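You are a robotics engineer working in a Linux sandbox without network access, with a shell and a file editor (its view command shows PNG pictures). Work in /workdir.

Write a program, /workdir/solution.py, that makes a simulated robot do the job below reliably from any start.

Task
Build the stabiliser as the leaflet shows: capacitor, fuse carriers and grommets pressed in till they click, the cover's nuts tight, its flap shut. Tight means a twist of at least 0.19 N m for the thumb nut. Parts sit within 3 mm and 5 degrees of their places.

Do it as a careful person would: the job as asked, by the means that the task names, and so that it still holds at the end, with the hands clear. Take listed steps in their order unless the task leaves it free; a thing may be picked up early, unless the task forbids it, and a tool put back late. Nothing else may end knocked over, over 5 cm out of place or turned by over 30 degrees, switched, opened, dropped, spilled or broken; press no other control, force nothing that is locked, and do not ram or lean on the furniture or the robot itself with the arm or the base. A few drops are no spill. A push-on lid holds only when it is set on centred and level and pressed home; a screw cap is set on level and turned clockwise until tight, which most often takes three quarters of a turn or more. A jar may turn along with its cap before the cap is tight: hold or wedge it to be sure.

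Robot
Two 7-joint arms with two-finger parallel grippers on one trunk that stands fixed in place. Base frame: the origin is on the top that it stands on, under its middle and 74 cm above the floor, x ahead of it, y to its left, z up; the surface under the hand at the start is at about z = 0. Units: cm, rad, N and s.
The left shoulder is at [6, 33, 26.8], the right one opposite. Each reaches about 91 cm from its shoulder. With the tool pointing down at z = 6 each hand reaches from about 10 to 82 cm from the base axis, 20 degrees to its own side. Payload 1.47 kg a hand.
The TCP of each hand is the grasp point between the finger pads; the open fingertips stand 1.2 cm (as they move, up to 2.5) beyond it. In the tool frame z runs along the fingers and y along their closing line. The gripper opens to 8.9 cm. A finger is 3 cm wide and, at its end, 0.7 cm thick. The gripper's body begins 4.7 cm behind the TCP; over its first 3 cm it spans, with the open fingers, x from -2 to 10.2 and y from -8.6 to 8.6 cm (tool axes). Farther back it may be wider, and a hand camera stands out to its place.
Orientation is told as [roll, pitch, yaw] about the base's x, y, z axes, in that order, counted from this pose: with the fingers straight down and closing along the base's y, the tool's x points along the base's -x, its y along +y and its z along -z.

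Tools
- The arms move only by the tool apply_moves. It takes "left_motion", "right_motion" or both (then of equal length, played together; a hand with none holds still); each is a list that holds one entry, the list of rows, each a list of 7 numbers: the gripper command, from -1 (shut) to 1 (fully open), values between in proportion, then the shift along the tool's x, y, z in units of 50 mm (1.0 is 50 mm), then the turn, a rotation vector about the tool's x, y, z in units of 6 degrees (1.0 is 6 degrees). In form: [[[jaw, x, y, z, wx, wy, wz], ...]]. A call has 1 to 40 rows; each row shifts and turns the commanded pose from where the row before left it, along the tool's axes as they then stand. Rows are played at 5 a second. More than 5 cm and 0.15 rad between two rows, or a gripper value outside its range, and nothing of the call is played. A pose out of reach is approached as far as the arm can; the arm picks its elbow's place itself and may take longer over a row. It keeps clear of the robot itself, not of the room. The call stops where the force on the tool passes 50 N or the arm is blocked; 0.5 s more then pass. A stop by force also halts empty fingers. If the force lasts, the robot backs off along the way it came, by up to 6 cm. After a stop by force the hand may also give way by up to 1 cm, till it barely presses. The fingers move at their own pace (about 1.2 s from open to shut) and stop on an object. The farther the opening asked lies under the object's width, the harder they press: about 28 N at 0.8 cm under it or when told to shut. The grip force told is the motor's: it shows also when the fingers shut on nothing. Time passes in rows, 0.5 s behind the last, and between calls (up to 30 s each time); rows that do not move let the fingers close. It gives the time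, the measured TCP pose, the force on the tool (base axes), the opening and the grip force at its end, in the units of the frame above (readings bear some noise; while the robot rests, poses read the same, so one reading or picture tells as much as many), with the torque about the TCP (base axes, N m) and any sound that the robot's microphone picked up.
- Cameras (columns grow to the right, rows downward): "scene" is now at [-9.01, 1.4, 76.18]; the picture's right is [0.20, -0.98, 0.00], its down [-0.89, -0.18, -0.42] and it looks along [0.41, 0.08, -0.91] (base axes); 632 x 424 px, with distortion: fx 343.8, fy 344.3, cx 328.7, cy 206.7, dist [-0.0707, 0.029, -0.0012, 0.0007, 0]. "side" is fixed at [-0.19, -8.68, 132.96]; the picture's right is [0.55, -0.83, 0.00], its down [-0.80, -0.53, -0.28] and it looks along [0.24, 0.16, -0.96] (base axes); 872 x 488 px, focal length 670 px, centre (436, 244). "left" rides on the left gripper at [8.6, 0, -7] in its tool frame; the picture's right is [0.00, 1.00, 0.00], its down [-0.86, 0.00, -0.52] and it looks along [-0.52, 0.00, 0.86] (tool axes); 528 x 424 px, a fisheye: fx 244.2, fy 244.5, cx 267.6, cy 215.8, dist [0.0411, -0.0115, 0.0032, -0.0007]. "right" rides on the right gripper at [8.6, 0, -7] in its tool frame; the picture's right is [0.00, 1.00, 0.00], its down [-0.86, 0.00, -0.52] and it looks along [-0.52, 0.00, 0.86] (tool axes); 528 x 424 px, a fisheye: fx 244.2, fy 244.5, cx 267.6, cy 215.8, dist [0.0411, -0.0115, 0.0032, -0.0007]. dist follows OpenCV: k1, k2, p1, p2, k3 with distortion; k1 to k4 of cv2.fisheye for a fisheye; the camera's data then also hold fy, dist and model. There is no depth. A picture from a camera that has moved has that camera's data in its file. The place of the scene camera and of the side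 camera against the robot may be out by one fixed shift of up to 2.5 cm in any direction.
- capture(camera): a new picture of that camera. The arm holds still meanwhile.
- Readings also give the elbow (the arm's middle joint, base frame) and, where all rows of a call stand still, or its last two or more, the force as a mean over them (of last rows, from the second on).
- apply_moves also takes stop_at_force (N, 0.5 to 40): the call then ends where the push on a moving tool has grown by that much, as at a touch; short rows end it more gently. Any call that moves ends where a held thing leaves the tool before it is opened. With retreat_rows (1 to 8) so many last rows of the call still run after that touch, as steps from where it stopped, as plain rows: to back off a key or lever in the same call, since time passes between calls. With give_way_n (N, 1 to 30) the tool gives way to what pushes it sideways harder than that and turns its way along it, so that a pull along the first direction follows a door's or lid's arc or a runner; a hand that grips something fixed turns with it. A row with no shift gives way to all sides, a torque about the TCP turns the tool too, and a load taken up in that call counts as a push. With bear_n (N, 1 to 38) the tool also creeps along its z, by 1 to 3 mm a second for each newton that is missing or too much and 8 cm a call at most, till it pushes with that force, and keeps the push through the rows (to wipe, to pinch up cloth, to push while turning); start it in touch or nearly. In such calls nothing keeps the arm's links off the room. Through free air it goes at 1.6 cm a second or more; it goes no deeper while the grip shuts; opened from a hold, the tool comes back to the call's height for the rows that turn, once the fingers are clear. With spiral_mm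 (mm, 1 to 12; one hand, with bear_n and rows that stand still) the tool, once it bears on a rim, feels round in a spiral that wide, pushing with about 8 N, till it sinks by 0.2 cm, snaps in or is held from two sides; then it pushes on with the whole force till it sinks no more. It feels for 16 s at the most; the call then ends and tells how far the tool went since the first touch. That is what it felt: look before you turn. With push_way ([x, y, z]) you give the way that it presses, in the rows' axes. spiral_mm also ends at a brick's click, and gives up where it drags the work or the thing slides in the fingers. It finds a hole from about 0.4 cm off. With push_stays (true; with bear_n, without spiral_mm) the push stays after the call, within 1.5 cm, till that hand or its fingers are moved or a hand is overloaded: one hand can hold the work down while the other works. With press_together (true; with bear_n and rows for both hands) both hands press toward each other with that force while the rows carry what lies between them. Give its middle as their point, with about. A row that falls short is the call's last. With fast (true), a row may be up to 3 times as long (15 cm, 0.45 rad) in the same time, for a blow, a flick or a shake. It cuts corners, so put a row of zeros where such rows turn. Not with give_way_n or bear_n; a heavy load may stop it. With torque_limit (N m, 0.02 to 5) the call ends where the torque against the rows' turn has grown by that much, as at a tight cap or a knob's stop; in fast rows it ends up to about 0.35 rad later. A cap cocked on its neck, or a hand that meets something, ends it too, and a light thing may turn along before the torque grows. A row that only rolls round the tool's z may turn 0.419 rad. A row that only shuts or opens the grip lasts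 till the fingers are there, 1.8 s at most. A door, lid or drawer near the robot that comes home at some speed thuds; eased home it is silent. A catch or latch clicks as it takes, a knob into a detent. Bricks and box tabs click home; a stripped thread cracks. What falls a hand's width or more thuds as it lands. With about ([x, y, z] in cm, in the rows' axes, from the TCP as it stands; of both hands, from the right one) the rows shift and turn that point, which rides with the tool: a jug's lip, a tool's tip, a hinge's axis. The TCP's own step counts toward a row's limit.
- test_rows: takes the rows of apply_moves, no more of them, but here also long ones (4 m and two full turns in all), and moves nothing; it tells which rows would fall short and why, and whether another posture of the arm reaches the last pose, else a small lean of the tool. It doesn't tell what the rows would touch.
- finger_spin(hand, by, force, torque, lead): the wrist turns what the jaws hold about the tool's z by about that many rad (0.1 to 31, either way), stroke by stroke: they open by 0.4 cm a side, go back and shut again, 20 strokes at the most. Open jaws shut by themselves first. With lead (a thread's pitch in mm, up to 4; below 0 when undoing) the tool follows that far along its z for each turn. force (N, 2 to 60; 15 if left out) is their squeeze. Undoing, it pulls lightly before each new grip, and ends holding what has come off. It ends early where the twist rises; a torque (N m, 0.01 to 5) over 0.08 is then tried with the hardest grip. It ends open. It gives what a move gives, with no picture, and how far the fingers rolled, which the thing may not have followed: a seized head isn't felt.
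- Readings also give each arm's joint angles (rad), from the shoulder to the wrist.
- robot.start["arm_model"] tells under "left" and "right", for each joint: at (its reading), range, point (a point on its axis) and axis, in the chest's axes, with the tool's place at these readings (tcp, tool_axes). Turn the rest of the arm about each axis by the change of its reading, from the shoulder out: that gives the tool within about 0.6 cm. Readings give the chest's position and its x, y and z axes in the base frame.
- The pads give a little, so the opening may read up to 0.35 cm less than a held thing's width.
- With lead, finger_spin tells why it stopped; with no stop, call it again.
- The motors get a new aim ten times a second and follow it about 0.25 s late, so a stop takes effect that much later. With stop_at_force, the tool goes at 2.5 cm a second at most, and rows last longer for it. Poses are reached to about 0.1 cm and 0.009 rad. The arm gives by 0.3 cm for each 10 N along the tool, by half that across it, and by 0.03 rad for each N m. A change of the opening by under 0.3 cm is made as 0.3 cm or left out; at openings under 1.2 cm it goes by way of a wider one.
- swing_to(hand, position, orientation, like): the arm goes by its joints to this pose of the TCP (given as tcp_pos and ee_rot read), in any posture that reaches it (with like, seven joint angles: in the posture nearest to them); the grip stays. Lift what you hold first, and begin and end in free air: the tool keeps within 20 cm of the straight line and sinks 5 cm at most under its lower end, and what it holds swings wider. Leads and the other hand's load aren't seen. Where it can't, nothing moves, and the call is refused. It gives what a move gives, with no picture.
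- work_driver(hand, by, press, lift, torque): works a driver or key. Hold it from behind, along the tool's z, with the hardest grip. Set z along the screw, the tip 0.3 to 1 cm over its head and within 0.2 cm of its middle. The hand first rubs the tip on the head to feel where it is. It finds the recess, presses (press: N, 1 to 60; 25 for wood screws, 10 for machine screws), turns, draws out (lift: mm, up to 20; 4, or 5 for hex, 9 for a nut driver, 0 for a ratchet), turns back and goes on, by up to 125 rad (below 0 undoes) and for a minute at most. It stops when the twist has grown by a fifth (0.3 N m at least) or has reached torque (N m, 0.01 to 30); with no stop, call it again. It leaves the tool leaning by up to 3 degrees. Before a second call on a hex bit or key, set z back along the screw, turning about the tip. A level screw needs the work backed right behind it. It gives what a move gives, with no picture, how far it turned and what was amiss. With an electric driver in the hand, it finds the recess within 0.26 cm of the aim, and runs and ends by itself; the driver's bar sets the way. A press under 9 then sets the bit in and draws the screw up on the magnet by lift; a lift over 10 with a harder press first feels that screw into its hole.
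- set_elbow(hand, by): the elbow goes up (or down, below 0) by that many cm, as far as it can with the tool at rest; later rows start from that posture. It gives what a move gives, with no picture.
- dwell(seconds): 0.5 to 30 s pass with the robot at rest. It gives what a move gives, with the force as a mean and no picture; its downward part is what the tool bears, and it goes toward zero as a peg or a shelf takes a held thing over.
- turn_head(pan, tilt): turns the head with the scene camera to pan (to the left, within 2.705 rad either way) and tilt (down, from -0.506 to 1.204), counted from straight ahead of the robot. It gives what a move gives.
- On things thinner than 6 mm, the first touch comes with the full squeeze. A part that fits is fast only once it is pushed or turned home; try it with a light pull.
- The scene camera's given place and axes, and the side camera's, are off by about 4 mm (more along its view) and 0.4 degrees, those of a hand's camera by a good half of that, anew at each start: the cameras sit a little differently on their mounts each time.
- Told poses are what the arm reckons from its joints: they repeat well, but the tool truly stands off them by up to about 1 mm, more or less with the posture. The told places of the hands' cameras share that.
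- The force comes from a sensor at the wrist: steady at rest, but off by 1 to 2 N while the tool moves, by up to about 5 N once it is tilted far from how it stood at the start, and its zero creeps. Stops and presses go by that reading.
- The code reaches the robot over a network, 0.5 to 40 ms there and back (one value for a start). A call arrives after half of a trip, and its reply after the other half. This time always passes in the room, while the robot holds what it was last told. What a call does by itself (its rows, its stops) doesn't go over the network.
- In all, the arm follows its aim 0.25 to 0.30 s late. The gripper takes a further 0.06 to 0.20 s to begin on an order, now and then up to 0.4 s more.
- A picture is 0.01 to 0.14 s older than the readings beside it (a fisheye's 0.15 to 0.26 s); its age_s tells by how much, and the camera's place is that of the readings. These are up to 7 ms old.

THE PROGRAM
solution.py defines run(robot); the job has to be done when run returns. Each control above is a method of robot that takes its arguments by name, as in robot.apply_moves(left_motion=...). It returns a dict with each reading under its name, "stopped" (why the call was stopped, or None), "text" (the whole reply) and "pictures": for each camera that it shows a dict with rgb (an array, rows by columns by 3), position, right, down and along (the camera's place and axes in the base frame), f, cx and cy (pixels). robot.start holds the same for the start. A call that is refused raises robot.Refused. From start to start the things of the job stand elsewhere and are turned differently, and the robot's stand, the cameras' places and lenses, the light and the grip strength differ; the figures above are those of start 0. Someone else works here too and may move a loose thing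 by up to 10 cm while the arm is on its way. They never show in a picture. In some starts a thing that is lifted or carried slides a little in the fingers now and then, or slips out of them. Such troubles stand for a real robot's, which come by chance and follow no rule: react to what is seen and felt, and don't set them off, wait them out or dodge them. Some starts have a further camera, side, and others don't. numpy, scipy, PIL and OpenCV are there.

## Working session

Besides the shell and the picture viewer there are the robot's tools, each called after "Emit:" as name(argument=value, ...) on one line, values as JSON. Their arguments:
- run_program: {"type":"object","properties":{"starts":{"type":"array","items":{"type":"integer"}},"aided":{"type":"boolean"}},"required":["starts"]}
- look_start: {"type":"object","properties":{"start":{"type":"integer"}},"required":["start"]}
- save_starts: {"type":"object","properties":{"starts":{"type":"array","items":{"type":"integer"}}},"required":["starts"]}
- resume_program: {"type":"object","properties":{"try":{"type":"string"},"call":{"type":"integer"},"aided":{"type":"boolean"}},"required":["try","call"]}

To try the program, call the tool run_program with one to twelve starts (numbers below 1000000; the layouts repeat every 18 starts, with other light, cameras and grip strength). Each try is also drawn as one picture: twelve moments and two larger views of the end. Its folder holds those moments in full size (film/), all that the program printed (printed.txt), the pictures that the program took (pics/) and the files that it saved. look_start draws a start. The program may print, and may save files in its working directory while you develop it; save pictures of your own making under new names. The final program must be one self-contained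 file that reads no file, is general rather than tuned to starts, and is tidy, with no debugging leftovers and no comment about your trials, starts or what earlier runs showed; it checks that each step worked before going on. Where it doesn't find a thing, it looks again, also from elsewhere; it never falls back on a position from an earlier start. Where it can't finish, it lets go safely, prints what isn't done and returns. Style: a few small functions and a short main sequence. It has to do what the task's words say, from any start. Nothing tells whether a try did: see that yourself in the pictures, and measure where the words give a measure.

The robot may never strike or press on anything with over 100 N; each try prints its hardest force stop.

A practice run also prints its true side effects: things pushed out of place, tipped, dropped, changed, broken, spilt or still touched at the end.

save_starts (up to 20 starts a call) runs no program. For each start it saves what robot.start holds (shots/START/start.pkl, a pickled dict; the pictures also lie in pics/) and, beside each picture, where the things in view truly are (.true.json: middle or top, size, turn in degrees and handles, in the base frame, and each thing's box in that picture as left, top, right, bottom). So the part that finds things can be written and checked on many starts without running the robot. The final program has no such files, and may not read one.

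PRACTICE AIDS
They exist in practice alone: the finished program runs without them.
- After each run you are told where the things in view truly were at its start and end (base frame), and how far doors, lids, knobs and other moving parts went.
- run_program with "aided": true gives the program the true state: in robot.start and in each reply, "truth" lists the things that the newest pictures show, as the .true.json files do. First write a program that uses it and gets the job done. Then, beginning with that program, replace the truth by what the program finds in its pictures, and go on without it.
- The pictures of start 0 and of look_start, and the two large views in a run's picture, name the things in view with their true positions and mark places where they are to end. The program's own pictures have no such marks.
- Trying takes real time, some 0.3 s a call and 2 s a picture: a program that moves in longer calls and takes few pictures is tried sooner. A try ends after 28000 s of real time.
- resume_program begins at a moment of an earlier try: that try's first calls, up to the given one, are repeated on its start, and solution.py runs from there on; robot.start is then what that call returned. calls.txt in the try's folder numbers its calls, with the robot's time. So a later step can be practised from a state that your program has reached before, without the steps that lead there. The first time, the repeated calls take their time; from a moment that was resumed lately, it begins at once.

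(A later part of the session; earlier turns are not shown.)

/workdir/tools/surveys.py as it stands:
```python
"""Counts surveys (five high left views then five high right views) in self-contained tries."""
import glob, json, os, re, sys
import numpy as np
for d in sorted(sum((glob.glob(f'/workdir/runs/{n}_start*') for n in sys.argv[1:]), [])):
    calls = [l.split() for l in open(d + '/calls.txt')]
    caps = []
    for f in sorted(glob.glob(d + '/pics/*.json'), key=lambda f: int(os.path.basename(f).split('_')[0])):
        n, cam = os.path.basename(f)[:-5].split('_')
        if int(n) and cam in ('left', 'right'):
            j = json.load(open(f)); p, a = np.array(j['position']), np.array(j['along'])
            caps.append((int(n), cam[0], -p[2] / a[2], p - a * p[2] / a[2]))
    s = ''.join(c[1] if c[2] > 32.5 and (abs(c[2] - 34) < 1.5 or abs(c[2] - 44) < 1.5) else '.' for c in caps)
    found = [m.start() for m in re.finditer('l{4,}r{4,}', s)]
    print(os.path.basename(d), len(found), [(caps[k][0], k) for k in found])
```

Emit:
run_program(starts=[5000,5001,5002,5003,5004,5005,5006,5007,5008], aided=false)

```text
start 5000: the program ran to its end; ended at 1740 s after 819 calls; force stops 0; side effects: none; picture: runs/041_start5000/film.png
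truly, at the start (base frame, cm): stabiliser case middle [20.4, -11.1, 4.1], turned 4.0 degrees; painted cover middle [33.1, -38.1, 2.9], turned 92.0 degrees; capacitor middle [37.3, 5.8, 2.3], turned -100.0 degrees; fuse carrier middle [45.0, 32.5, 1.0], turned 46.0 degrees; fuse carrier middle [16.7, 10.1, 1.0], turned 13.0 degrees; cable grommet middle [25.7, 9.5, 1.2], turned 164.0 degrees; cable grommet middle [32.4, 5.1, 1.2], turned 140.0 degrees; thumb nut middle [49.2, -26.1, 0.7], turned -33.0 degrees; thumb nut middle [43.6, -10.6, 0.7], turned -23.0 degrees; fuse flap middle [37.3, -43.3, 4.4], turned to 115.0 degrees (shut 0.0, open 110.0); leaflet middle [60.7, -1.5, 13.3], turned -92.0 degrees
truly, at the end (base frame, cm): stabiliser case middle [24.3, -3.0, 4.1], turned 25.0 degrees; painted cover middle [24.4, -2.9, 8.0], turned -65.0 degrees; capacitor middle [29.9, 1.2, 3.1], turned -76.0 degrees; fuse carrier middle [18.8, -5.6, 4.1], turned -155.0 degrees; fuse carrier middle [22.4, -3.9, 4.1], turned 25.0 degrees; cable grommet middle [31.8, -4.8, 4.5], turned -155.0 degrees; cable grommet middle [27.7, -6.8, 4.5], turned -155.0 degrees; thumb nut middle [33.0, 1.1, 7.6], turned 155.0 degrees; thumb nut middle [15.7, -7.1, 7.6], turned -62.0 degrees
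truly, parts that move: fuse flap turns from 0 (shut) to 110 (open) degrees: 115 at the start, -0 to 115 on the way, -0 at the end

start 5001: the program ran to its end; ended at 1069 s after 391 calls; force stops 0; side effects: none; picture: runs/041_start5001/film.png
truly, at the start (base frame, cm): stabiliser case middle [24.1, 0.1, 4.1], turned -89.0 degrees; painted cover middle [37.3, -28.5, 2.5], turned -108.0 degrees; capacitor middle [35.4, 9.2, 2.3], turned 113.0 degrees; fuse carrier middle [38.5, 30.8, 1.0], turned -109.0 degrees; fuse carrier middle [36.4, 18.9, 1.0], turned -136.0 degrees; cable grommet middle [17.9, 16.3, 1.2], turned 76.0 degrees; cable grommet middle [10.5, -3.0, 1.2], turned 143.0 degrees; thumb nut middle [43.3, 1.7, 0.7], turned 75.0 degrees; thumb nut middle [46.6, -15.8, 0.7], turned 74.0 degrees; fuse flap middle [35.1, -22.4, 4.9], turned to 115.0 degrees (shut 0.0, open 110.0); leaflet middle [61.4, -8.0, 13.3], turned -90.0 degrees; punch holder middle [45.1, 45.0, 2.8], turned -90.0 degrees; stripper plate middle [35.6, 40.0, 0.5], turned -90.0 degrees; die plate middle [26.6, 40.0, 0.7], turned -90.0 degrees
truly, at the end (base frame, cm): stabiliser case middle [24.0, 0.1, 4.1], turned -89.0 degrees; painted cover middle [24.1, 0.0, 8.0], turned -180.0 degrees; capacitor middle [25.6, -6.7, 3.1], turned -161.0 degrees; fuse carrier middle [24.1, 2.2, 4.1], turned -89.0 degrees; fuse carrier middle [24.0, 6.2, 4.1], turned -89.0 degrees; cable grommet middle [19.3, -6.0, 4.5], turned 90.0 degrees; cable grommet middle [19.2, -1.4, 4.5], turned 91.0 degrees; thumb nut middle [24.2, -9.5, 7.6], turned 34.0 degrees; thumb nut middle [23.9, 9.7, 7.6], turned 170.0 degrees
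truly, parts that move: fuse flap turns from 0 (shut) to 110 (open) degrees: 115 at the start, -0 to 115 on the way, -0 at the end

start 5002: the program ran to its end; ended at 1071 s after 410 calls; force stops 0; side effects: none; picture: runs/041_start5002/film.png
truly, at the start (base frame, cm): stabiliser case middle [24.7, -12.5, 4.1], turned -14.0 degrees; painted cover middle [26.9, -38.1, 2.6], turned 86.0 degrees; capacitor middle [26.2, 2.1, 2.3], turned 155.0 degrees; fuse carrier middle [29.9, 16.0, 1.0], turned -79.0 degrees; fuse carrier middle [16.3, 14.8, 1.0], turned 18.0 degrees; cable grommet middle [38.4, 19.1, 1.2], turned -87.0 degrees; cable grommet middle [48.2, -20.6, 1.2], turned -63.0 degrees; thumb nut middle [46.0, -43.0, 0.7], turned -61.0 degrees; thumb nut middle [43.9, -22.5, 0.7], turned 14.0 degrees; fuse flap middle [30.5, -43.4, 5.0], turned to 115.0 degrees (shut 0.0, open 110.0); stripper plate middle [35.6, 30.0, 0.5], turned -90.0 degrees; leaflet middle [65.0, -9.5, 13.3], turned -83.0 degrees; punch holder middle [45.1, 35.0, 2.8], turned -90.0 degrees; die plate middle [26.6, 30.0, 0.7], turned -90.0 degrees
truly, at the end (base frame, cm): stabiliser case middle [28.7, -12.8, 4.1], turned -37.0 degrees; painted cover middle [28.8, -12.8, 8.0], turned -127.0 degrees; capacitor middle [35.0, -15.7, 3.1], turned -157.0 degrees; fuse carrier middle [27.1, -11.5, 4.2], turned -37.0 degrees; fuse carrier middle [23.9, -9.1, 4.1], turned -37.0 degrees; cable grommet middle [26.9, -17.5, 4.5], turned -37.0 degrees; cable grommet middle [30.6, -20.3, 4.5], turned -37.0 degrees; thumb nut middle [21.1, -7.0, 7.6], turned -19.0 degrees; thumb nut middle [36.4, -18.5, 7.6], turned 11.0 degrees
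truly, parts that move: fuse flap turns from 0 (shut) to 110 (open) degrees: 115 at the start, -0 to 115 on the way, -0 at the end

start 5003: the program ran to its end; ended at 1830 s after 744 calls; force stops 0; side effects: none; picture: runs/041_start5003/film.png
truly, at the start (base frame, cm): stabiliser case middle [34.8, -12.6, 4.1], turned -92.0 degrees; painted cover middle [31.2, -44.5, 2.8], turned 108.0 degrees; capacitor middle [25.8, 3.3, 2.3], turned 39.0 degrees; fuse carrier middle [25.1, -9.4, 1.0], turned -43.0 degrees; fuse carrier middle [3.9, 23.9, 1.0], turned 90.0 degrees; cable grommet middle [11.9, 0.9, 1.2], turned 128.0 degrees; cable grommet middle [35.4, 5.2, 1.2], turned -49.0 degrees; thumb nut middle [0.8, -18.7, 0.7], turned 101.0 degrees; thumb nut middle [28.8, -39.0, 0.7], turned 162.0 degrees; leaflet middle [56.1, 0.8, 13.3], turned -96.0 degrees; fuse flap middle [36.6, -48.4, 4.4], turned to 115.0 degrees (shut 0.0, open 110.0); punch holder middle [35.1, 45.0, 2.8], turned -90.0 degrees; stripper plate middle [25.6, 40.0, 0.5], turned -90.0 degrees
truly, at the end (base frame, cm): stabiliser case middle [34.7, -12.7, 4.1], turned -92.0 degrees; painted cover middle [34.6, -12.7, 8.0], turned 178.0 degrees; capacitor middle [35.8, -19.5, 3.1], turned 142.0 degrees; fuse carrier middle [34.8, -10.6, 4.2], turned 88.0 degrees; fuse carrier middle [35.0, -6.6, 4.1], turned 88.0 degrees; cable grommet middle [29.8, -13.9, 4.5], turned -92.0 degrees; cable grommet middle [29.6, -18.5, 4.5], turned -92.0 degrees; thumb nut middle [35.0, -3.1, 7.6], turned -58.0 degrees; thumb nut middle [34.3, -22.3, 7.6], turned -167.0 degrees
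truly, parts that move: fuse flap turns from 0 (shut) to 110 (open) degrees: 115 at the start, -0 to 115 on the way, -0 at the end

start 5004: the program ran to its end; ended at 1386 s after 613 calls; force stops 0; side effects: none; picture: runs/041_start5004/film.png
truly, at the start (base frame, cm): stabiliser case middle [29.7, 15.8, 4.1], turned -96.0 degrees; painted cover middle [26.4, -23.3, 3.3], turned -98.0 degrees; capacitor middle [30.5, 32.0, 2.3], turned -99.0 degrees; fuse carrier middle [21.2, 38.6, 1.0], turned -146.0 degrees; fuse carrier middle [37.7, 13.3, 1.0], turned -37.0 degrees; cable grommet middle [15.1, 10.0, 1.2], turned 45.0 degrees; cable grommet middle [44.1, -0.6, 1.2], turned -75.0 degrees; thumb nut middle [35.4, -2.3, 0.7], turned 5.0 degrees; thumb nut middle [19.6, 7.4, 0.7], turned -75.0 degrees; leaflet middle [64.8, 18.7, 13.3], turned -87.0 degrees; punch holder middle [45.1, 55.0, 2.8], turned -90.0 degrees; stripper plate middle [35.6, 50.0, 0.5], turned -90.0 degrees; die plate middle [26.6, 50.0, 0.7], turned -90.0 degrees; fuse flap middle [23.0, -17.6, 4.7], turned to 112.6 degrees (shut 0.0, open 110.0)
truly, at the end (base frame, cm): stabiliser case middle [29.6, 15.9, 4.1], turned -119.0 degrees; painted cover middle [29.6, 15.8, 8.0], turned 152.0 degrees; capacitor middle [27.5, 9.3, 3.1], turned 9.0 degrees; fuse carrier middle [30.7, 17.7, 4.1], turned 61.0 degrees; fuse carrier middle [32.6, 21.2, 4.1], turned -119.0 degrees; cable grommet middle [24.7, 17.0, 4.5], turned -119.0 degrees; cable grommet middle [22.4, 13.0, 4.5], turned 61.0 degrees; thumb nut middle [25.0, 7.5, 7.6], turned -11.0 degrees; thumb nut middle [34.2, 24.3, 7.6], turned -161.0 degrees
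truly, parts that move: fuse flap turns from 0 (shut) to 110 (open) degrees: 112.6 at the start, -0 to 115 on the way, -0 at the end

start 5005: the program ran to its end; ended at 1196 s after 456 calls; force stops 0; side effects: none; picture: runs/041_start5005/film.png
truly, at the start (base frame, cm): stabiliser case middle [25.0, 11.9, 4.1], turned 56.0 degrees; painted cover middle [47.2, -28.6, 2.1], turned 139.0 degrees; capacitor middle [31.6, 33.3, 2.3], turned -72.0 degrees; fuse carrier middle [43.1, 8.2, 1.0], turned 51.0 degrees; fuse carrier middle [36.7, 4.9, 1.0], turned -4.0 degrees; cable grommet middle [6.2, 19.9, 1.2], turned 73.0 degrees; cable grommet middle [42.3, 40.4, 1.2], turned 170.0 degrees; thumb nut middle [43.0, -3.8, 0.7], turned -87.0 degrees; thumb nut middle [51.7, -2.3, 0.7], turned -95.0 degrees; stripper plate middle [35.6, 50.0, 0.5], turned -90.0 degrees; punch holder middle [45.1, 55.0, 2.8], turned -90.0 degrees; leaflet middle [64.7, 13.9, 13.3], turned -89.0 degrees; die plate middle [26.6, 50.0, 0.7], turned -90.0 degrees; fuse flap middle [53.6, -29.0, 4.4], turned to 114.1 degrees (shut 0.0, open 110.0)
truly, at the end (base frame, cm): stabiliser case middle [25.1, 11.8, 4.1], turned 56.0 degrees; painted cover middle [25.1, 11.8, 8.0], turned -34.0 degrees; capacitor middle [27.8, 18.2, 3.1], turned -16.0 degrees; fuse carrier middle [23.9, 10.1, 4.1], turned 56.0 degrees; fuse carrier middle [21.7, 6.7, 4.1], turned 56.0 degrees; cable grommet middle [29.9, 10.2, 4.5], turned -124.0 degrees; cable grommet middle [32.5, 14.0, 4.5], turned 55.0 degrees; thumb nut middle [30.5, 19.7, 7.6], turned -134.0 degrees; thumb nut middle [19.7, 3.9, 7.6], turned 148.0 degrees
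truly, parts that move: fuse flap turns from 0 (shut) to 110 (open) degrees: 114.1 at the start, -0 to 115 on the way, -0 at the end

start 5006: the program ran to its end; ended at 1133 s after 443 calls; force stops 0; side effects: none; picture: runs/041_start5006/film.png
truly, at the start (base frame, cm): stabiliser case middle [23.5, -5.2, 4.1], turned 144.0 degrees; painted cover middle [45.6, -45.4, 2.1], turned -158.0 degrees; capacitor middle [28.6, 10.7, 2.3], turned -139.0 degrees; fuse carrier middle [41.0, 21.1, 2.4], turned -78.0 degrees; fuse carrier middle [22.2, 23.8, 1.0], turned 136.0 degrees; cable grommet middle [39.6, 32.4, 1.2], turned 33.0 degrees; cable grommet middle [41.4, -6.3, 1.2], turned 157.0 degrees; thumb nut middle [40.4, -16.0, 0.7], turned 9.0 degrees; thumb nut middle [50.1, -19.3, 0.7], turned 38.0 degrees; fuse flap middle [48.7, -39.8, 4.4], turned to 114.1 degrees (shut 0.0, open 110.0); leaflet middle [61.2, 13.5, 13.3], turned -94.0 degrees; punch holder middle [45.1, 45.0, 2.8], turned -90.0 degrees; stripper plate middle [35.6, 40.0, 0.5], turned -90.0 degrees; die plate middle [26.6, 40.0, 0.7], turned -90.0 degrees
truly, at the end (base frame, cm): stabiliser case middle [23.4, -5.2, 4.1], turned 145.0 degrees; painted cover middle [23.4, -5.2, 8.0], turned 55.0 degrees; capacitor middle [17.1, -2.4, 3.1], turned 158.0 degrees; fuse carrier middle [25.1, -6.5, 4.1], turned 145.0 degrees; fuse carrier middle [28.4, -8.7, 4.1], turned 145.0 degrees; cable grommet middle [21.4, 2.2, 4.5], turned -35.0 degrees; cable grommet middle [25.1, -0.4, 4.5], turned 145.0 degrees; thumb nut middle [31.3, -10.8, 7.6], turned 0.0 degrees; thumb nut middle [15.6, 0.4, 7.6], turned 66.0 degrees
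truly, parts that move: fuse flap turns from 0 (shut) to 110 (open) degrees: 114.1 at the start, -0 to 115 on the way, -0 at the end

start 5007: the program ran to its end; ended at 1085 s after 397 calls; force stops 0; side effects: none; picture: runs/041_start5007/film.png
truly, at the start (base frame, cm): stabiliser case middle [20.9, 13.0, 4.1], turned -89.0 degrees; painted cover middle [27.8, -34.6, 2.1], turned 144.0 degrees; capacitor middle [32.8, 8.0, 2.3], turned -139.0 degrees; fuse carrier middle [8.6, 21.7, 1.0], turned 160.0 degrees; fuse carrier middle [8.6, 8.8, 1.0], turned -47.0 degrees; cable grommet middle [34.7, 41.5, 1.2], turned 119.0 degrees; cable grommet middle [30.7, 18.2, 1.2], turned 54.0 degrees; thumb nut middle [30.1, -8.6, 0.7], turned -153.0 degrees; thumb nut middle [36.1, -17.1, 0.7], turned 41.0 degrees; leaflet middle [53.4, 16.9, 13.3], turned -89.0 degrees; fuse flap middle [34.2, -34.3, 4.4], turned to 114.1 degrees (shut 0.0, open 110.0); punch holder middle [35.1, 55.0, 2.8], turned -90.0 degrees; stripper plate middle [25.6, 50.0, 0.5], turned -90.0 degrees
truly, at the end (base frame, cm): stabiliser case middle [20.8, 13.0, 4.1], turned -89.0 degrees; painted cover middle [20.7, 13.0, 8.0], turned -179.0 degrees; capacitor middle [22.2, 6.2, 3.1], turned -75.0 degrees; fuse carrier middle [20.8, 15.1, 4.1], turned 91.0 degrees; fuse carrier middle [20.7, 19.1, 4.1], turned 91.0 degrees; cable grommet middle [15.9, 11.5, 4.5], turned 91.0 degrees; cable grommet middle [16.0, 6.9, 4.5], turned 91.0 degrees; thumb nut middle [20.7, 22.6, 7.6], turned 136.0 degrees; thumb nut middle [20.9, 3.4, 7.6], turned 9.0 degrees
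truly, parts that move: fuse flap turns from 0 (shut) to 110 (open) degrees: 114.1 at the start, -0 to 115 on the way, -0 at the end

start 5008: the program ran to its end; ended at 1010 s after 373 calls; force stops 0; side effects: none; picture: runs/041_start5008/film.png
truly, at the start (base frame, cm): stabiliser case middle [32.3, 5.6, 4.1], turned 3.0 degrees; painted cover middle [45.4, -29.9, 2.1], turned 52.0 degrees; capacitor middle [27.9, 33.4, 2.3], turned -177.0 degrees; fuse carrier middle [42.4, -4.1, 1.0], turned -78.0 degrees; fuse carrier middle [34.3, 31.8, 1.0], turned 0.0 degrees; cable grommet middle [44.7, 34.9, 1.2], turned -104.0 degrees; cable grommet middle [20.9, 27.7, 1.2], turned 51.0 degrees; thumb nut middle [37.4, -13.9, 0.7], turned 108.0 degrees; thumb nut middle [43.8, -15.3, 0.7], turned 62.0 degrees; punch holder middle [45.1, 55.0, 2.8], turned -90.0 degrees; leaflet middle [64.4, 18.9, 13.3], turned -91.0 degrees; stripper plate middle [35.6, 50.0, 0.5], turned -90.0 degrees; leaflet middle [62.5, 70.0, 13.3], turned -90.0 degrees; die plate middle [26.6, 50.0, 0.7], turned -90.0 degrees
truly, at the end (base frame, cm): stabiliser case middle [32.3, 5.6, 4.1], turned 3.0 degrees; painted cover middle [32.4, 5.7, 8.0], turned -87.0 degrees; capacitor middle [39.0, 7.4, 3.1], turned 168.0 degrees; fuse carrier middle [26.2, 5.3, 4.1], turned 3.0 degrees; fuse carrier middle [30.2, 5.4, 4.2], turned 3.0 degrees; cable grommet middle [34.0, 0.8, 4.5], turned -177.0 degrees; cable grommet middle [38.6, 1.1, 4.5], turned 4.0 degrees; thumb nut middle [41.9, 6.2, 7.6], turned 94.0 degrees; thumb nut middle [22.7, 5.0, 7.6], turned 146.0 degrees
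truly, parts that move: fuse flap turns from 0 (shut) to 110 (open) degrees: 114.1 at the start, -0 to 115 on the way, -0 at the end
```

```bash
cd /workdir; wc -c runs/041_*/printed.txt; python tools/surveys.py 041; md5sum solution.py runs/041_start5000/solution.py; cat tools/before.py; cat tools/seq.py
```

```text
0 runs/041_start5000/printed.txt
0 runs/041_start5001/printed.txt
0 runs/041_start5002/printed.txt
0 runs/041_start5003/printed.txt
0 runs/041_start5004/printed.txt
0 runs/041_start5005/printed.txt
0 runs/041_start5006/printed.txt
0 runs/041_start5007/printed.txt
0 runs/041_start5008/printed.txt
0 total
041_start5000 9 [(9, 0), (91, 16), (176, 33), (332, 63), (463, 90), (511, 104), (561, 114), (661, 136), (750, 153)]
041_start5001 2 [(9, 0), (303, 46)]
041_start5002 3 [(9, 0), (93, 16), (355, 56)]
041_start5003 6 [(9, 0), (102, 19), (197, 39), (258, 54), (446, 90), (682, 132)]
041_start5004 6 [(10, 0), (100, 16), (254, 41), (348, 62), (507, 92), (589, 109)]
041_start5005 3 [(10, 0), (317, 47), (368, 60)]
041_start5006 4 [(9, 0), (223, 35), (324, 58), (388, 74)]
041_start5007 2 [(11, 0), (337, 49)]
041_start5008 2 [(10, 0), (313, 46)]
a0f7c0818df42c1b39abd5e821d7b866  solution.py
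a0f7c0818df42c1b39abd5e821d7b866  runs/041_start5000/solution.py
import glob, os, sys
from PIL import Image, ImageDraw
ev={'034_start3000':[28,49],'034_start3001':[47],'034_start3002':[47],'034_start3003':[28,43],'034_start3005':[30,45,58],'034_start3007':[47,64],'034_start3008':[30,43,58],'035_start3009':[40],'035_start3011':[29,57],'035_start3015':[23]}
tiles=[]
for d,ks in ev.items():
    calls=[l.split() for l in open(f'/workdir/runs/{d}/calls.txt')]
    caps=[i for i,c in enumerate(calls) if c[3]=='capture'][1:]
    pics=sorted((f for f in glob.glob(f'/workdir/runs/{d}/pics/*.png') if 'scene' not in f and 'side' not in f and not os.path.basename(f).startswith('000')), key=lambda f:int(os.path.basename(f).split('_')[0]))
    for k in ks:
        n=caps[k]
        print(d,k,n+1,calls[n][1],len(caps)==len(pics),''.join({'apply_moves':'m','swing_to':'S','dwell':'d','capture':'C','finger_spin':'F'}.get(c[3],'?') for c in calls[n-34:n+1]))
        im=Image.open(pics[k-1]).resize((330,265)); ImageDraw.Draw(im).text((4,4),f'{d[-4:]} #{k-1}',fill='yellow'); tiles.append(im)
W=Image.new('RGB',(330*5,265*4))
for i,t in enumerate(tiles): W.paste(t,(330*(i%5),265*(i//5)))
W.save('/workdir/v/m.png')
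import glob, os, sys
from PIL import Image, ImageDraw
tiles=[]
for spec in sys.argv[1:]:
    d,ks=spec.split(':'); d=glob.glob(f'/workdir/runs/*_start{d}')[-1] if '_' not in d else f'/workdir/runs/{d}'
    pics=sorted((f for f in glob.glob(f'{d}/pics/*.png') if 'scene' not in f and 'side' not in f and not os.path.basename(f).startswith('000')), key=lambda f:int(os.path.basename(f).split('_')[0]))
    for k in map(int,ks.split(',')):
        im=Image.open(pics[k]).crop((64,40,464,400)); ImageDraw.Draw(im).text((4,4),f'{d[-4:]} #{k}',fill='yellow'); tiles.append(im)
W=Image.new('RGB',(400*4,360*((len(tiles)+3)//4)))
for i,t in enumerate(tiles): W.paste(t,(400*(i%4),360*(i//4)))
W.save('/workdir/v/m.png')
```

View /workdir/runs/041_start5000/film.png

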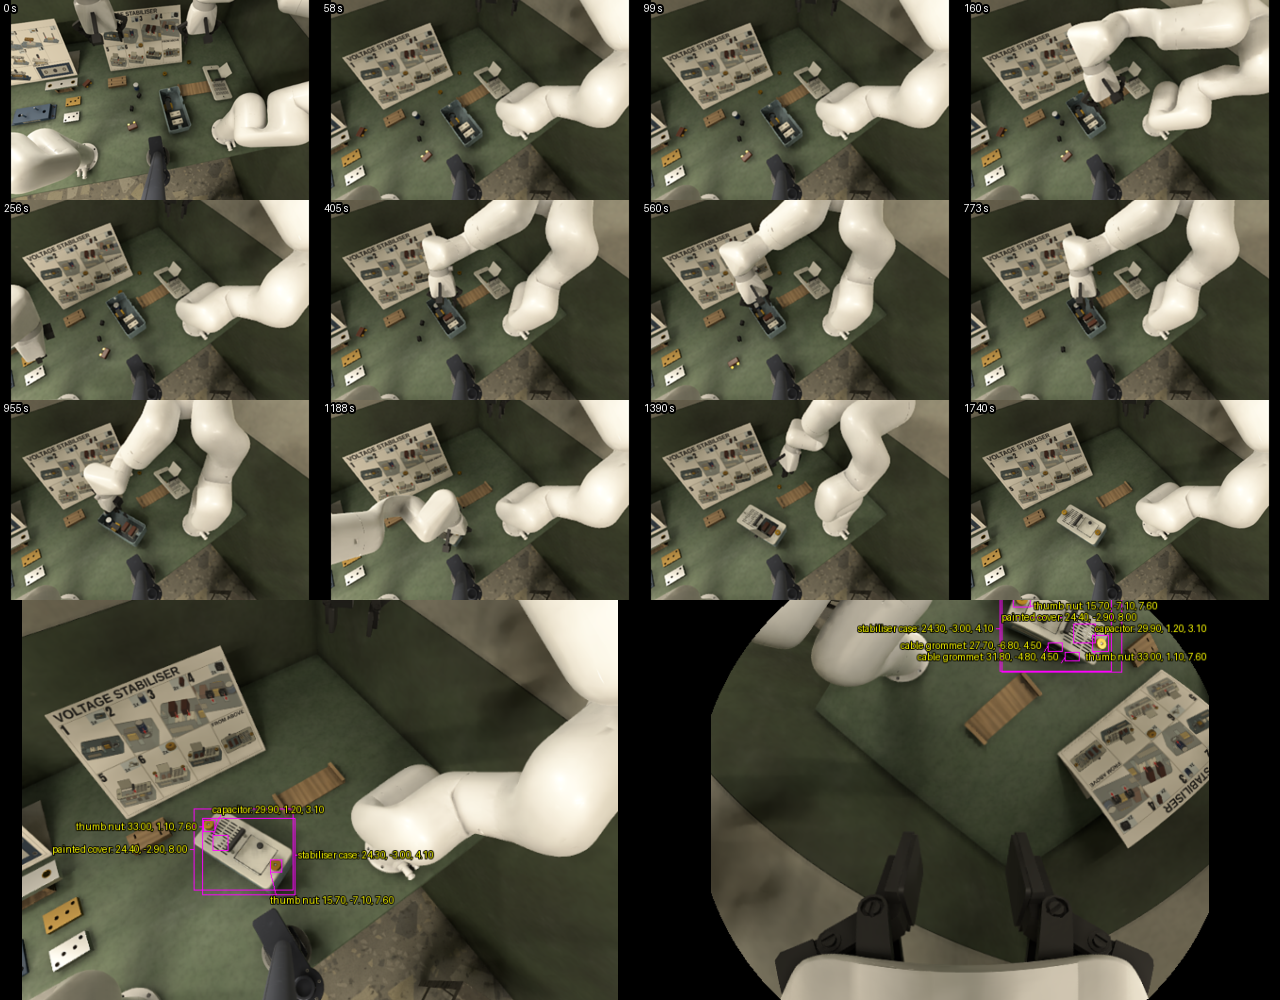

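```bash
cd /workdir; md5sum solution.py final_041.py
```

```text
a0f7c0818df42c1b39abd5e821d7b866  solution.py
a0f7c0818df42c1b39abd5e821d7b866  final_041.py
```

Emit:
run_program(starts=[5009,5010,5011,5012,5013,5014,5015,5016,5017], aided=false)

```text
start 5009: the program ran to its end; ended at 2940 s after 1285 calls; force stops 0; side effects: none; picture: runs/042_start5009/film.png
truly, at the start (base frame, cm): stabiliser case middle [6.5, 14.9, 4.1], turned -164.0 degrees; painted cover middle [38.4, -33.3, 2.8], turned -171.0 degrees; capacitor middle [36.4, -13.3, 2.3], turned -68.0 degrees; fuse carrier middle [35.9, -0.8, 1.0], turned -105.0 degrees; fuse carrier middle [24.3, 18.8, 1.0], turned 4.0 degrees; cable grommet middle [33.4, -3.9, 1.2], turned -4.0 degrees; cable grommet middle [44.5, -1.9, 1.2], turned -75.0 degrees; thumb nut middle [21.5, -45.7, 0.7], turned 156.0 degrees; fuse flap middle [41.8, -28.7, 5.9], turned to 105.7 degrees (shut 0.0, open 110.0); leaflet middle [59.7, 6.5, 13.3], turned -94.0 degrees; stripper plate middle [30.6, 35.0, 0.5], turned -90.0 degrees; punch holder middle [40.1, 40.0, 2.8], turned -90.0 degrees; die plate middle [21.6, 35.0, 0.7], turned -90.0 degrees
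truly, at the end (base frame, cm): stabiliser case middle [17.8, 7.1, 4.1], turned 152.0 degrees; painted cover middle [17.8, 7.2, 8.0], turned 62.0 degrees; capacitor middle [11.2, 9.1, 3.1], turned -167.0 degrees; fuse carrier middle [23.2, 4.1, 4.1], turned 152.0 degrees; fuse carrier middle [19.7, 6.1, 4.1], turned 152.0 degrees; cable grommet middle [18.9, 12.0, 4.5], turned -28.0 degrees; cable grommet middle [14.8, 14.2, 4.5], turned 152.0 degrees; thumb nut middle [26.3, 2.5, 7.6], turned 142.0 degrees; thumb nut middle [9.3, 11.6, 7.6], turned 86.0 degrees
truly, parts that move: fuse flap turns from 0 (shut) to 110 (open) degrees: 105.7 at the start, -0 to 110.3 on the way, -0 at the end

start 5010: the program ran to its end; ended at 1145 s after 420 calls; force stops 0; side effects: none; picture: runs/042_start5010/film.png
truly, at the start (base frame, cm): stabiliser case middle [16.6, -16.2, 4.1], turned 10.0 degrees; painted cover middle [18.0, -49.0, 2.4], turned -114.0 degrees; capacitor middle [37.4, -17.7, 2.3], turned -82.0 degrees; fuse carrier middle [15.3, -2.4, 1.0], turned -120.0 degrees; fuse carrier middle [28.3, 8.7, 1.0], turned 122.0 degrees; cable grommet middle [25.6, 5.7, 1.2], turned 6.0 degrees; cable grommet middle [48.7, -5.8, 1.2], turned 10.0 degrees; thumb nut middle [26.4, -60.3, 0.7], turned 99.0 degrees; thumb nut middle [57.4, -46.1, 0.7], turned -76.0 degrees; leaflet middle [63.4, -15.2, 13.3], turned -96.0 degrees; fuse flap middle [16.3, -42.8, 4.6], turned to 112.8 degrees (shut 0.0, open 110.0); punch holder middle [45.1, 25.0, 2.8], turned -90.0 degrees; stripper plate middle [35.6, 20.0, 0.5], turned -90.0 degrees; die plate middle [26.6, 20.0, 0.7], turned -90.0 degrees
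truly, at the end (base frame, cm): stabiliser case middle [24.5, -16.4, 4.1], turned -59.0 degrees; painted cover middle [24.6, -16.3, 8.0], turned -149.0 degrees; capacitor middle [29.2, -21.5, 3.1], turned 43.0 degrees; fuse carrier middle [21.4, -11.2, 4.1], turned -59.0 degrees; fuse carrier middle [23.4, -14.6, 4.1], turned -59.0 degrees; cable grommet middle [21.1, -20.1, 4.5], turned -59.0 degrees; cable grommet middle [23.5, -24.1, 4.5], turned 121.0 degrees; thumb nut middle [29.5, -24.6, 7.6], turned 158.0 degrees; thumb nut middle [19.6, -8.2, 7.6], turned -68.0 degrees
truly, parts that move: fuse flap turns from 0 (shut) to 110 (open) degrees: 112.8 at the start, -0 to 115 on the way, -0 at the end

start 5011: the program ran to its end; ended at 1049 s after 408 calls; force stops 0; side effects: none; picture: runs/042_start5011/film.png
truly, at the start (base frame, cm): stabiliser case middle [31.2, 0.5, 4.1], turned -102.0 degrees; painted cover middle [47.3, -33.5, 2.1], turned 92.0 degrees; capacitor middle [16.4, 11.5, 2.3], turned -85.0 degrees; fuse carrier middle [24.7, 29.6, 1.0], turned -75.0 degrees; fuse carrier middle [27.9, 14.5, 1.0], turned -129.0 degrees; cable grommet middle [34.8, 27.1, 1.2], turned -28.0 degrees; cable grommet middle [17.0, 21.6, 1.2], turned -102.0 degrees; thumb nut middle [44.3, -9.8, 0.7], turned 75.0 degrees; thumb nut middle [47.2, -15.2, 0.7], turned 37.0 degrees; leaflet middle [63.2, 7.5, 13.3], turned -86.0 degrees; fuse flap middle [51.5, -38.4, 4.4], turned to 114.1 degrees (shut 0.0, open 110.0); stripper plate middle [35.6, 45.0, 0.5], turned -90.0 degrees; die plate middle [26.6, 45.0, 0.7], turned -90.0 degrees
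truly, at the end (base frame, cm): stabiliser case middle [31.2, 0.4, 4.1], turned -103.0 degrees; painted cover middle [31.2, 0.4, 8.0], turned 167.0 degrees; capacitor middle [31.0, -6.5, 3.1], turned 138.0 degrees; fuse carrier middle [32.5, 6.4, 4.1], turned 77.0 degrees; fuse carrier middle [31.7, 2.5, 4.1], turned -103.0 degrees; cable grommet middle [26.1, 0.1, 4.5], turned -103.0 degrees; cable grommet middle [25.1, -4.3, 4.5], turned -102.0 degrees; thumb nut middle [33.3, 9.8, 7.6], turned -9.0 degrees; thumb nut middle [29.1, -8.9, 7.6], turned 26.0 degrees
truly, parts that move: fuse flap turns from 0 (shut) to 110 (open) degrees: 114.1 at the start, -0 to 115 on the way, -0 at the end

start 5012: the program ran to its end; ended at 1468 s after 626 calls; force stops 0; side effects: none; picture: runs/042_start5012/film.png
truly, at the start (base frame, cm): stabiliser case middle [24.3, 1.0, 4.1], turned -10.0 degrees; painted cover middle [54.9, -40.2, 2.1], turned 47.0 degrees; capacitor middle [13.5, -11.7, 2.3], turned -85.0 degrees; fuse carrier middle [36.3, 14.0, 1.0], turned 9.0 degrees; fuse carrier middle [34.7, -13.2, 1.0], turned 13.0 degrees; cable grommet middle [29.0, 14.8, 1.2], turned 129.0 degrees; cable grommet middle [43.1, 30.3, 1.2], turned -134.0 degrees; thumb nut middle [43.4, -15.2, 0.7], turned 150.0 degrees; thumb nut middle [57.9, -33.2, 0.7], turned -171.0 degrees; leaflet middle [60.5, 10.8, 13.3], turned -92.0 degrees; stripper plate middle [35.6, 40.0, 0.5], turned -90.0 degrees; die plate middle [26.6, 40.0, 0.7], turned -90.0 degrees; punch holder middle [45.1, 45.0, 2.8], turned -90.0 degrees; fuse flap middle [54.4, -46.6, 4.4], turned to 114.1 degrees (shut 0.0, open 110.0)
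truly, at the end (base frame, cm): stabiliser case middle [32.2, 1.2, 4.1], turned -10.0 degrees; painted cover middle [32.2, 1.2, 8.0], turned -100.0 degrees; capacitor middle [39.1, 1.3, 3.1], turned -66.0 degrees; fuse carrier middle [30.1, 1.6, 4.1], turned 170.0 degrees; fuse carrier middle [26.2, 2.3, 4.1], turned -10.0 degrees; cable grommet middle [32.7, -3.9, 4.5], turned 169.0 degrees; cable grommet middle [37.2, -4.7, 4.5], turned 170.0 degrees; thumb nut middle [41.6, -0.5, 7.6], turned 158.0 degrees; thumb nut middle [22.7, 2.9, 7.6], turned -141.0 degrees
truly, parts that move: fuse flap turns from 0 (shut) to 110 (open) degrees: 114.1 at the start, -0 to 115 on the way, -0 at the end

start 5013: the program ran to its end; ended at 1144 s after 446 calls; force stops 0; side effects: none; picture: runs/042_start5013/film.png
truly, at the start (base frame, cm): stabiliser case middle [24.0, -0.1, 4.1], turned -118.0 degrees; painted cover middle [46.9, -41.6, 2.1], turned -85.0 degrees; capacitor middle [21.1, 17.0, 2.3], turned -44.0 degrees; fuse carrier middle [34.8, 8.5, 1.8], turned 18.0 degrees; fuse carrier middle [36.8, 3.4, 1.0], turned -170.0 degrees; cable grommet middle [25.1, 24.0, 1.2], turned 86.0 degrees; cable grommet middle [46.7, -1.3, 1.2], turned 34.0 degrees; thumb nut middle [44.5, -40.2, 0.7], turned 142.0 degrees; thumb nut middle [39.5, -12.5, 0.7], turned -146.0 degrees; fuse flap middle [42.5, -36.9, 4.4], turned to 115.0 degrees (shut 0.0, open 110.0); stripper plate middle [35.6, 40.0, 0.5], turned -90.0 degrees; punch holder middle [45.1, 45.0, 2.8], turned -90.0 degrees; die plate middle [26.6, 40.0, 0.7], turned -90.0 degrees; leaflet middle [67.1, 4.8, 13.3], turned -93.0 degrees
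truly, at the end (base frame, cm): stabiliser case middle [24.0, -0.1, 4.1], turned -117.0 degrees; painted cover middle [23.9, -0.2, 8.0], turned 153.0 degrees; capacitor middle [22.1, -6.8, 3.1], turned 164.0 degrees; fuse carrier middle [26.7, 5.3, 4.1], turned 63.0 degrees; fuse carrier middle [24.9, 1.8, 4.1], turned -117.0 degrees; cable grommet middle [19.0, 0.9, 4.5], turned 62.0 degrees; cable grommet middle [16.9, -3.2, 4.5], turned 63.0 degrees; thumb nut middle [19.6, -8.6, 7.6], turned -156.0 degrees; thumb nut middle [28.4, 8.4, 7.6], turned -142.0 degrees
truly, parts that move: fuse flap turns from 0 (shut) to 110 (open) degrees: 115 at the start, -0 to 115 on the way, -0 at the end

start 5014: the program ran to its end; ended at 1090 s after 413 calls; force stops 0; side effects: none; picture: runs/042_start5014/film.png
truly, at the start (base frame, cm): stabiliser case middle [22.4, -5.9, 4.1], turned 42.0 degrees; painted cover middle [25.7, -40.5, 3.1], turned -123.0 degrees; capacitor middle [24.0, 15.6, 2.3], turned -36.0 degrees; fuse carrier middle [47.8, -14.5, 1.0], turned 102.0 degrees; fuse carrier middle [44.2, -18.7, 1.0], turned -138.0 degrees; cable grommet middle [43.2, -11.9, 1.2], turned -1.0 degrees; cable grommet middle [37.6, 21.4, 1.2], turned 109.0 degrees; thumb nut middle [43.9, -27.9, 0.7], turned 108.0 degrees; thumb nut middle [38.0, -10.2, 0.7], turned 167.0 degrees; fuse flap middle [25.0, -33.9, 4.7], turned to 115.0 degrees (shut 0.0, open 110.0); punch holder middle [45.1, 35.0, 2.8], turned -90.0 degrees; leaflet middle [64.1, -11.7, 13.3], turned -88.0 degrees; stripper plate middle [35.6, 30.0, 0.5], turned -90.0 degrees; die plate middle [26.6, 30.0, 0.7], turned -90.0 degrees
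truly, at the end (base frame, cm): stabiliser case middle [26.3, -5.8, 4.1], turned 88.0 degrees; painted cover middle [26.3, -5.7, 8.0], turned -2.0 degrees; capacitor middle [25.2, 1.1, 3.1], turned -92.0 degrees; fuse carrier middle [26.1, -11.9, 4.1], turned -92.0 degrees; fuse carrier middle [26.3, -7.9, 4.1], turned -92.0 degrees; cable grommet middle [31.4, 0.0, 4.5], turned 87.0 degrees; cable grommet middle [31.2, -4.6, 4.5], turned 87.0 degrees; thumb nut middle [26.7, 3.8, 7.6], turned 75.0 degrees; thumb nut middle [25.9, -15.4, 7.6], turned 127.0 degrees
truly, parts that move: fuse flap turns from 0 (shut) to 110 (open) degrees: 115 at the start, -0 to 115 on the way, -0 at the end

start 5015: the program ran to its end; ended at 1045 s after 387 calls; force stops 0; side effects: none; picture: runs/042_start5015/film.png
truly, at the start (base frame, cm): stabiliser case middle [31.9, 8.6, 4.1], turned 81.0 degrees; painted cover middle [35.9, -38.8, 3.1], turned 47.0 degrees; capacitor middle [19.8, 14.5, 2.3], turned 110.0 degrees; fuse carrier middle [21.1, -8.0, 1.0], turned -175.0 degrees; fuse carrier middle [30.7, -8.5, 1.0], turned -2.0 degrees; cable grommet middle [16.1, 4.3, 1.2], turned 103.0 degrees; cable grommet middle [17.9, -0.1, 1.2], turned 138.0 degrees; thumb nut middle [44.0, -10.8, 0.7], turned 22.0 degrees; thumb nut middle [43.2, -19.7, 0.7], turned -7.0 degrees; leaflet middle [59.2, 3.8, 13.3], turned -88.0 degrees; punch holder middle [45.1, 45.0, 2.8], turned -90.0 degrees; stripper plate middle [35.6, 40.0, 0.5], turned -90.0 degrees; die plate middle [26.6, 40.0, 0.7], turned -90.0 degrees; fuse flap middle [35.3, -45.4, 4.8], turned to 115.0 degrees (shut 0.0, open 110.0)
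truly, at the end (base frame, cm): stabiliser case middle [31.9, 8.6, 4.1], turned 104.0 degrees; painted cover middle [32.0, 8.7, 8.0], turned 14.0 degrees; capacitor middle [29.0, 14.9, 3.1], turned 120.0 degrees; fuse carrier middle [32.5, 6.6, 4.1], turned -76.0 degrees; fuse carrier middle [33.4, 2.7, 4.1], turned 104.0 degrees; cable grommet middle [36.3, 11.1, 4.5], turned 103.0 degrees; cable grommet middle [35.3, 15.6, 4.5], turned 104.0 degrees; thumb nut middle [34.2, -0.7, 7.6], turned -69.0 degrees; thumb nut middle [29.7, 17.9, 7.6], turned 18.0 degrees
truly, parts that move: fuse flap turns from 0 (shut) to 110 (open) degrees: 115 at the start, -0 to 115 on the way, -0 at the end

start 5016: the program ran to its end; ended at 1057 s after 385 calls; force stops 0; side effects: none; picture: runs/042_start5016/film.png
truly, at the start (base frame, cm): stabiliser case middle [32.5, 6.6, 4.1], turned -97.0 degrees; painted cover middle [31.1, -32.6, 3.3], turned 102.0 degrees; capacitor middle [42.2, 1.5, 2.3], turned -19.0 degrees; fuse carrier middle [40.5, 24.5, 1.0], turned -108.0 degrees; fuse carrier middle [51.3, 22.3, 1.0], turned -16.0 degrees; cable grommet middle [32.6, -8.4, 1.2], turned -80.0 degrees; cable grommet middle [18.9, 14.4, 1.2], turned 131.0 degrees; thumb nut middle [47.8, 5.0, 0.7], turned 32.0 degrees; thumb nut middle [41.2, -13.1, 0.7], turned 99.0 degrees; stripper plate middle [35.6, 40.0, 0.5], turned -90.0 degrees; punch holder middle [45.1, 45.0, 2.8], turned -90.0 degrees; die plate middle [26.6, 40.0, 0.7], turned -90.0 degrees; leaflet middle [66.8, 6.2, 13.3], turned -86.0 degrees; fuse flap middle [36.0, -36.1, 6.1], turned to 109.9 degrees (shut 0.0, open 110.0)
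truly, at the end (base frame, cm): stabiliser case middle [31.6, 6.7, 4.1], turned -101.0 degrees; painted cover middle [31.7, 6.8, 8.0], turned 169.0 degrees; capacitor middle [31.6, -0.2, 3.1], turned 32.0 degrees; fuse carrier middle [32.1, 8.8, 4.1], turned 79.0 degrees; fuse carrier middle [32.9, 12.7, 4.1], turned 79.0 degrees; cable grommet middle [26.6, 6.3, 4.5], turned -102.0 degrees; cable grommet middle [25.7, 1.8, 4.5], turned -102.0 degrees; thumb nut middle [29.7, -2.7, 7.6], turned 7.0 degrees; thumb nut middle [33.5, 16.2, 7.6], turned -173.0 degrees
truly, parts that move: fuse flap turns from 0 (shut) to 110 (open) degrees: 109.9 at the start, -0 to 115 on the way, -0 at the end

start 5017: the program ran to its end; ended at 1179 s after 480 calls; force stops 0; side effects: none; picture: runs/042_start5017/film.png
truly, at the start (base frame, cm): stabiliser case middle [19.2, 6.7, 4.1], turned 103.0 degrees; painted cover middle [26.4, -24.0, 3.2], turned 1.0 degrees; capacitor middle [28.4, 29.9, 2.3], turned 170.0 degrees; fuse carrier middle [34.9, -11.2, 1.0], turned -160.0 degrees; fuse carrier middle [38.3, -3.2, 1.0], turned 19.0 degrees; cable grommet middle [23.8, 29.2, 1.2], turned 14.0 degrees; cable grommet middle [30.3, 37.7, 1.2], turned 75.0 degrees; thumb nut middle [36.9, 7.8, 0.7], turned -29.0 degrees; thumb nut middle [43.1, -42.6, 0.7], turned 124.0 degrees; leaflet middle [58.7, 4.4, 13.3], turned -93.0 degrees; punch holder middle [40.1, 50.0, 2.8], turned -90.0 degrees; stripper plate middle [30.6, 45.0, 0.5], turned -90.0 degrees; die plate middle [21.6, 45.0, 0.7], turned -90.0 degrees; fuse flap middle [21.6, -27.9, 5.8], turned to 110.7 degrees (shut 0.0, open 110.0)
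truly, at the end (base frame, cm): stabiliser case middle [23.1, 6.8, 4.1], turned 126.0 degrees; painted cover middle [23.2, 6.7, 8.0], turned 36.0 degrees; capacitor middle [18.0, 11.4, 3.1], turned 126.0 degrees; fuse carrier middle [24.4, 5.1, 4.1], turned -54.0 degrees; fuse carrier middle [26.7, 1.9, 4.1], turned 126.0 degrees; cable grommet middle [23.5, 14.5, 4.5], turned -54.0 degrees; cable grommet middle [26.2, 10.8, 4.5], turned -53.0 degrees; thumb nut middle [28.8, -0.9, 7.6], turned -50.0 degrees; thumb nut middle [17.5, 14.5, 7.6], turned -153.0 degrees
truly, parts that move: fuse flap turns from 0 (shut) to 110 (open) degrees: 110.7 at the start, -0 to 114.3 on the way, -0 at the end
```

```bash
cd /workdir; wc -c runs/042_*/printed.txt; python tools/surveys.py 042; md5sum solution.py runs/042_start5009/solution.py; head -5 runs/042_start5009/calls.txt; grep -c . runs/042_start5009/calls.txt; ls runs/042_start5009; cat tools/surveys.py
```

```text
0 runs/042_start5009/printed.txt
0 runs/042_start5010/printed.txt
0 runs/042_start5011/printed.txt
0 runs/042_start5012/printed.txt
0 runs/042_start5013/printed.txt
0 runs/042_start5014/printed.txt
0 runs/042_start5015/printed.txt
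0 runs/042_start5016/printed.txt
0 runs/042_start5017/printed.txt
0 total
042_start5009 14 [(10, 0), (98, 16), (232, 40), (365, 67), (428, 84), (507, 102), (696, 134), (762, 148), (828, 162), (886, 177), (952, 191), (1016, 205), (1067, 218), (1235, 249)]
042_start5010 3 [(9, 0), (97, 16), (363, 56)]
042_start5011 3 [(9, 0), (128, 23), (351, 62)]
042_start5012 6 [(9, 0), (92, 16), (236, 40), (405, 71), (456, 86), (584, 111)]
042_start5013 3 [(9, 0), (181, 30), (395, 68)]
042_start5014 3 [(9, 0), (96, 16), (360, 56)]
042_start5015 3 [(9, 0), (98, 16), (325, 51)]
042_start5016 2 [(9, 0), (328, 47)]
042_start5017 4 [(9, 0), (95, 16), (205, 36), (429, 75)]
a0f7c0818df42c1b39abd5e821d7b866  solution.py
a0f7c0818df42c1b39abd5e821d7b866  runs/042_start5009/solution.py
1 1.4 s turn_head
2 1.4 s capture
3 2.6 s apply_moves
4 3.8 s apply_moves
5 5.4 s swing_to
1284
calls.txt
film
film.png
pics
printed.txt
solution.py
"""Counts surveys (five high left views then five high right views) in self-contained tries."""
import glob, json, os, re, sys
import numpy as np
for d in sorted(sum((glob.glob(f'/workdir/runs/{n}_start*') for n in sys.argv[1:]), [])):
    calls = [l.split() for l in open(d + '/calls.txt')]
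    caps = []
    for f in sorted(glob.glob(d + '/pics/*.json'), key=lambda f: int(os.path.basename(f).split('_')[0])):
        n, cam = os.path.basename(f)[:-5].split('_')
        if int(n) and cam in ('left', 'right'):
            j = json.load(open(f)); p, a = np.array(j['position']), np.array(j['along'])
            caps.append((int(n), cam[0], -p[2] / a[2], p - a * p[2] / a[2]))
    s = ''.join(c[1] if c[2] > 32.5 and (abs(c[2] - 34) < 1.5 or abs(c[2] - 44) < 1.5) else '.' for c in caps)
    found = [m.start() for m in re.finditer('l{4,}r{4,}', s)]
    print(os.path.basename(d), len(found), [(caps[k][0], k) for k in found])
```

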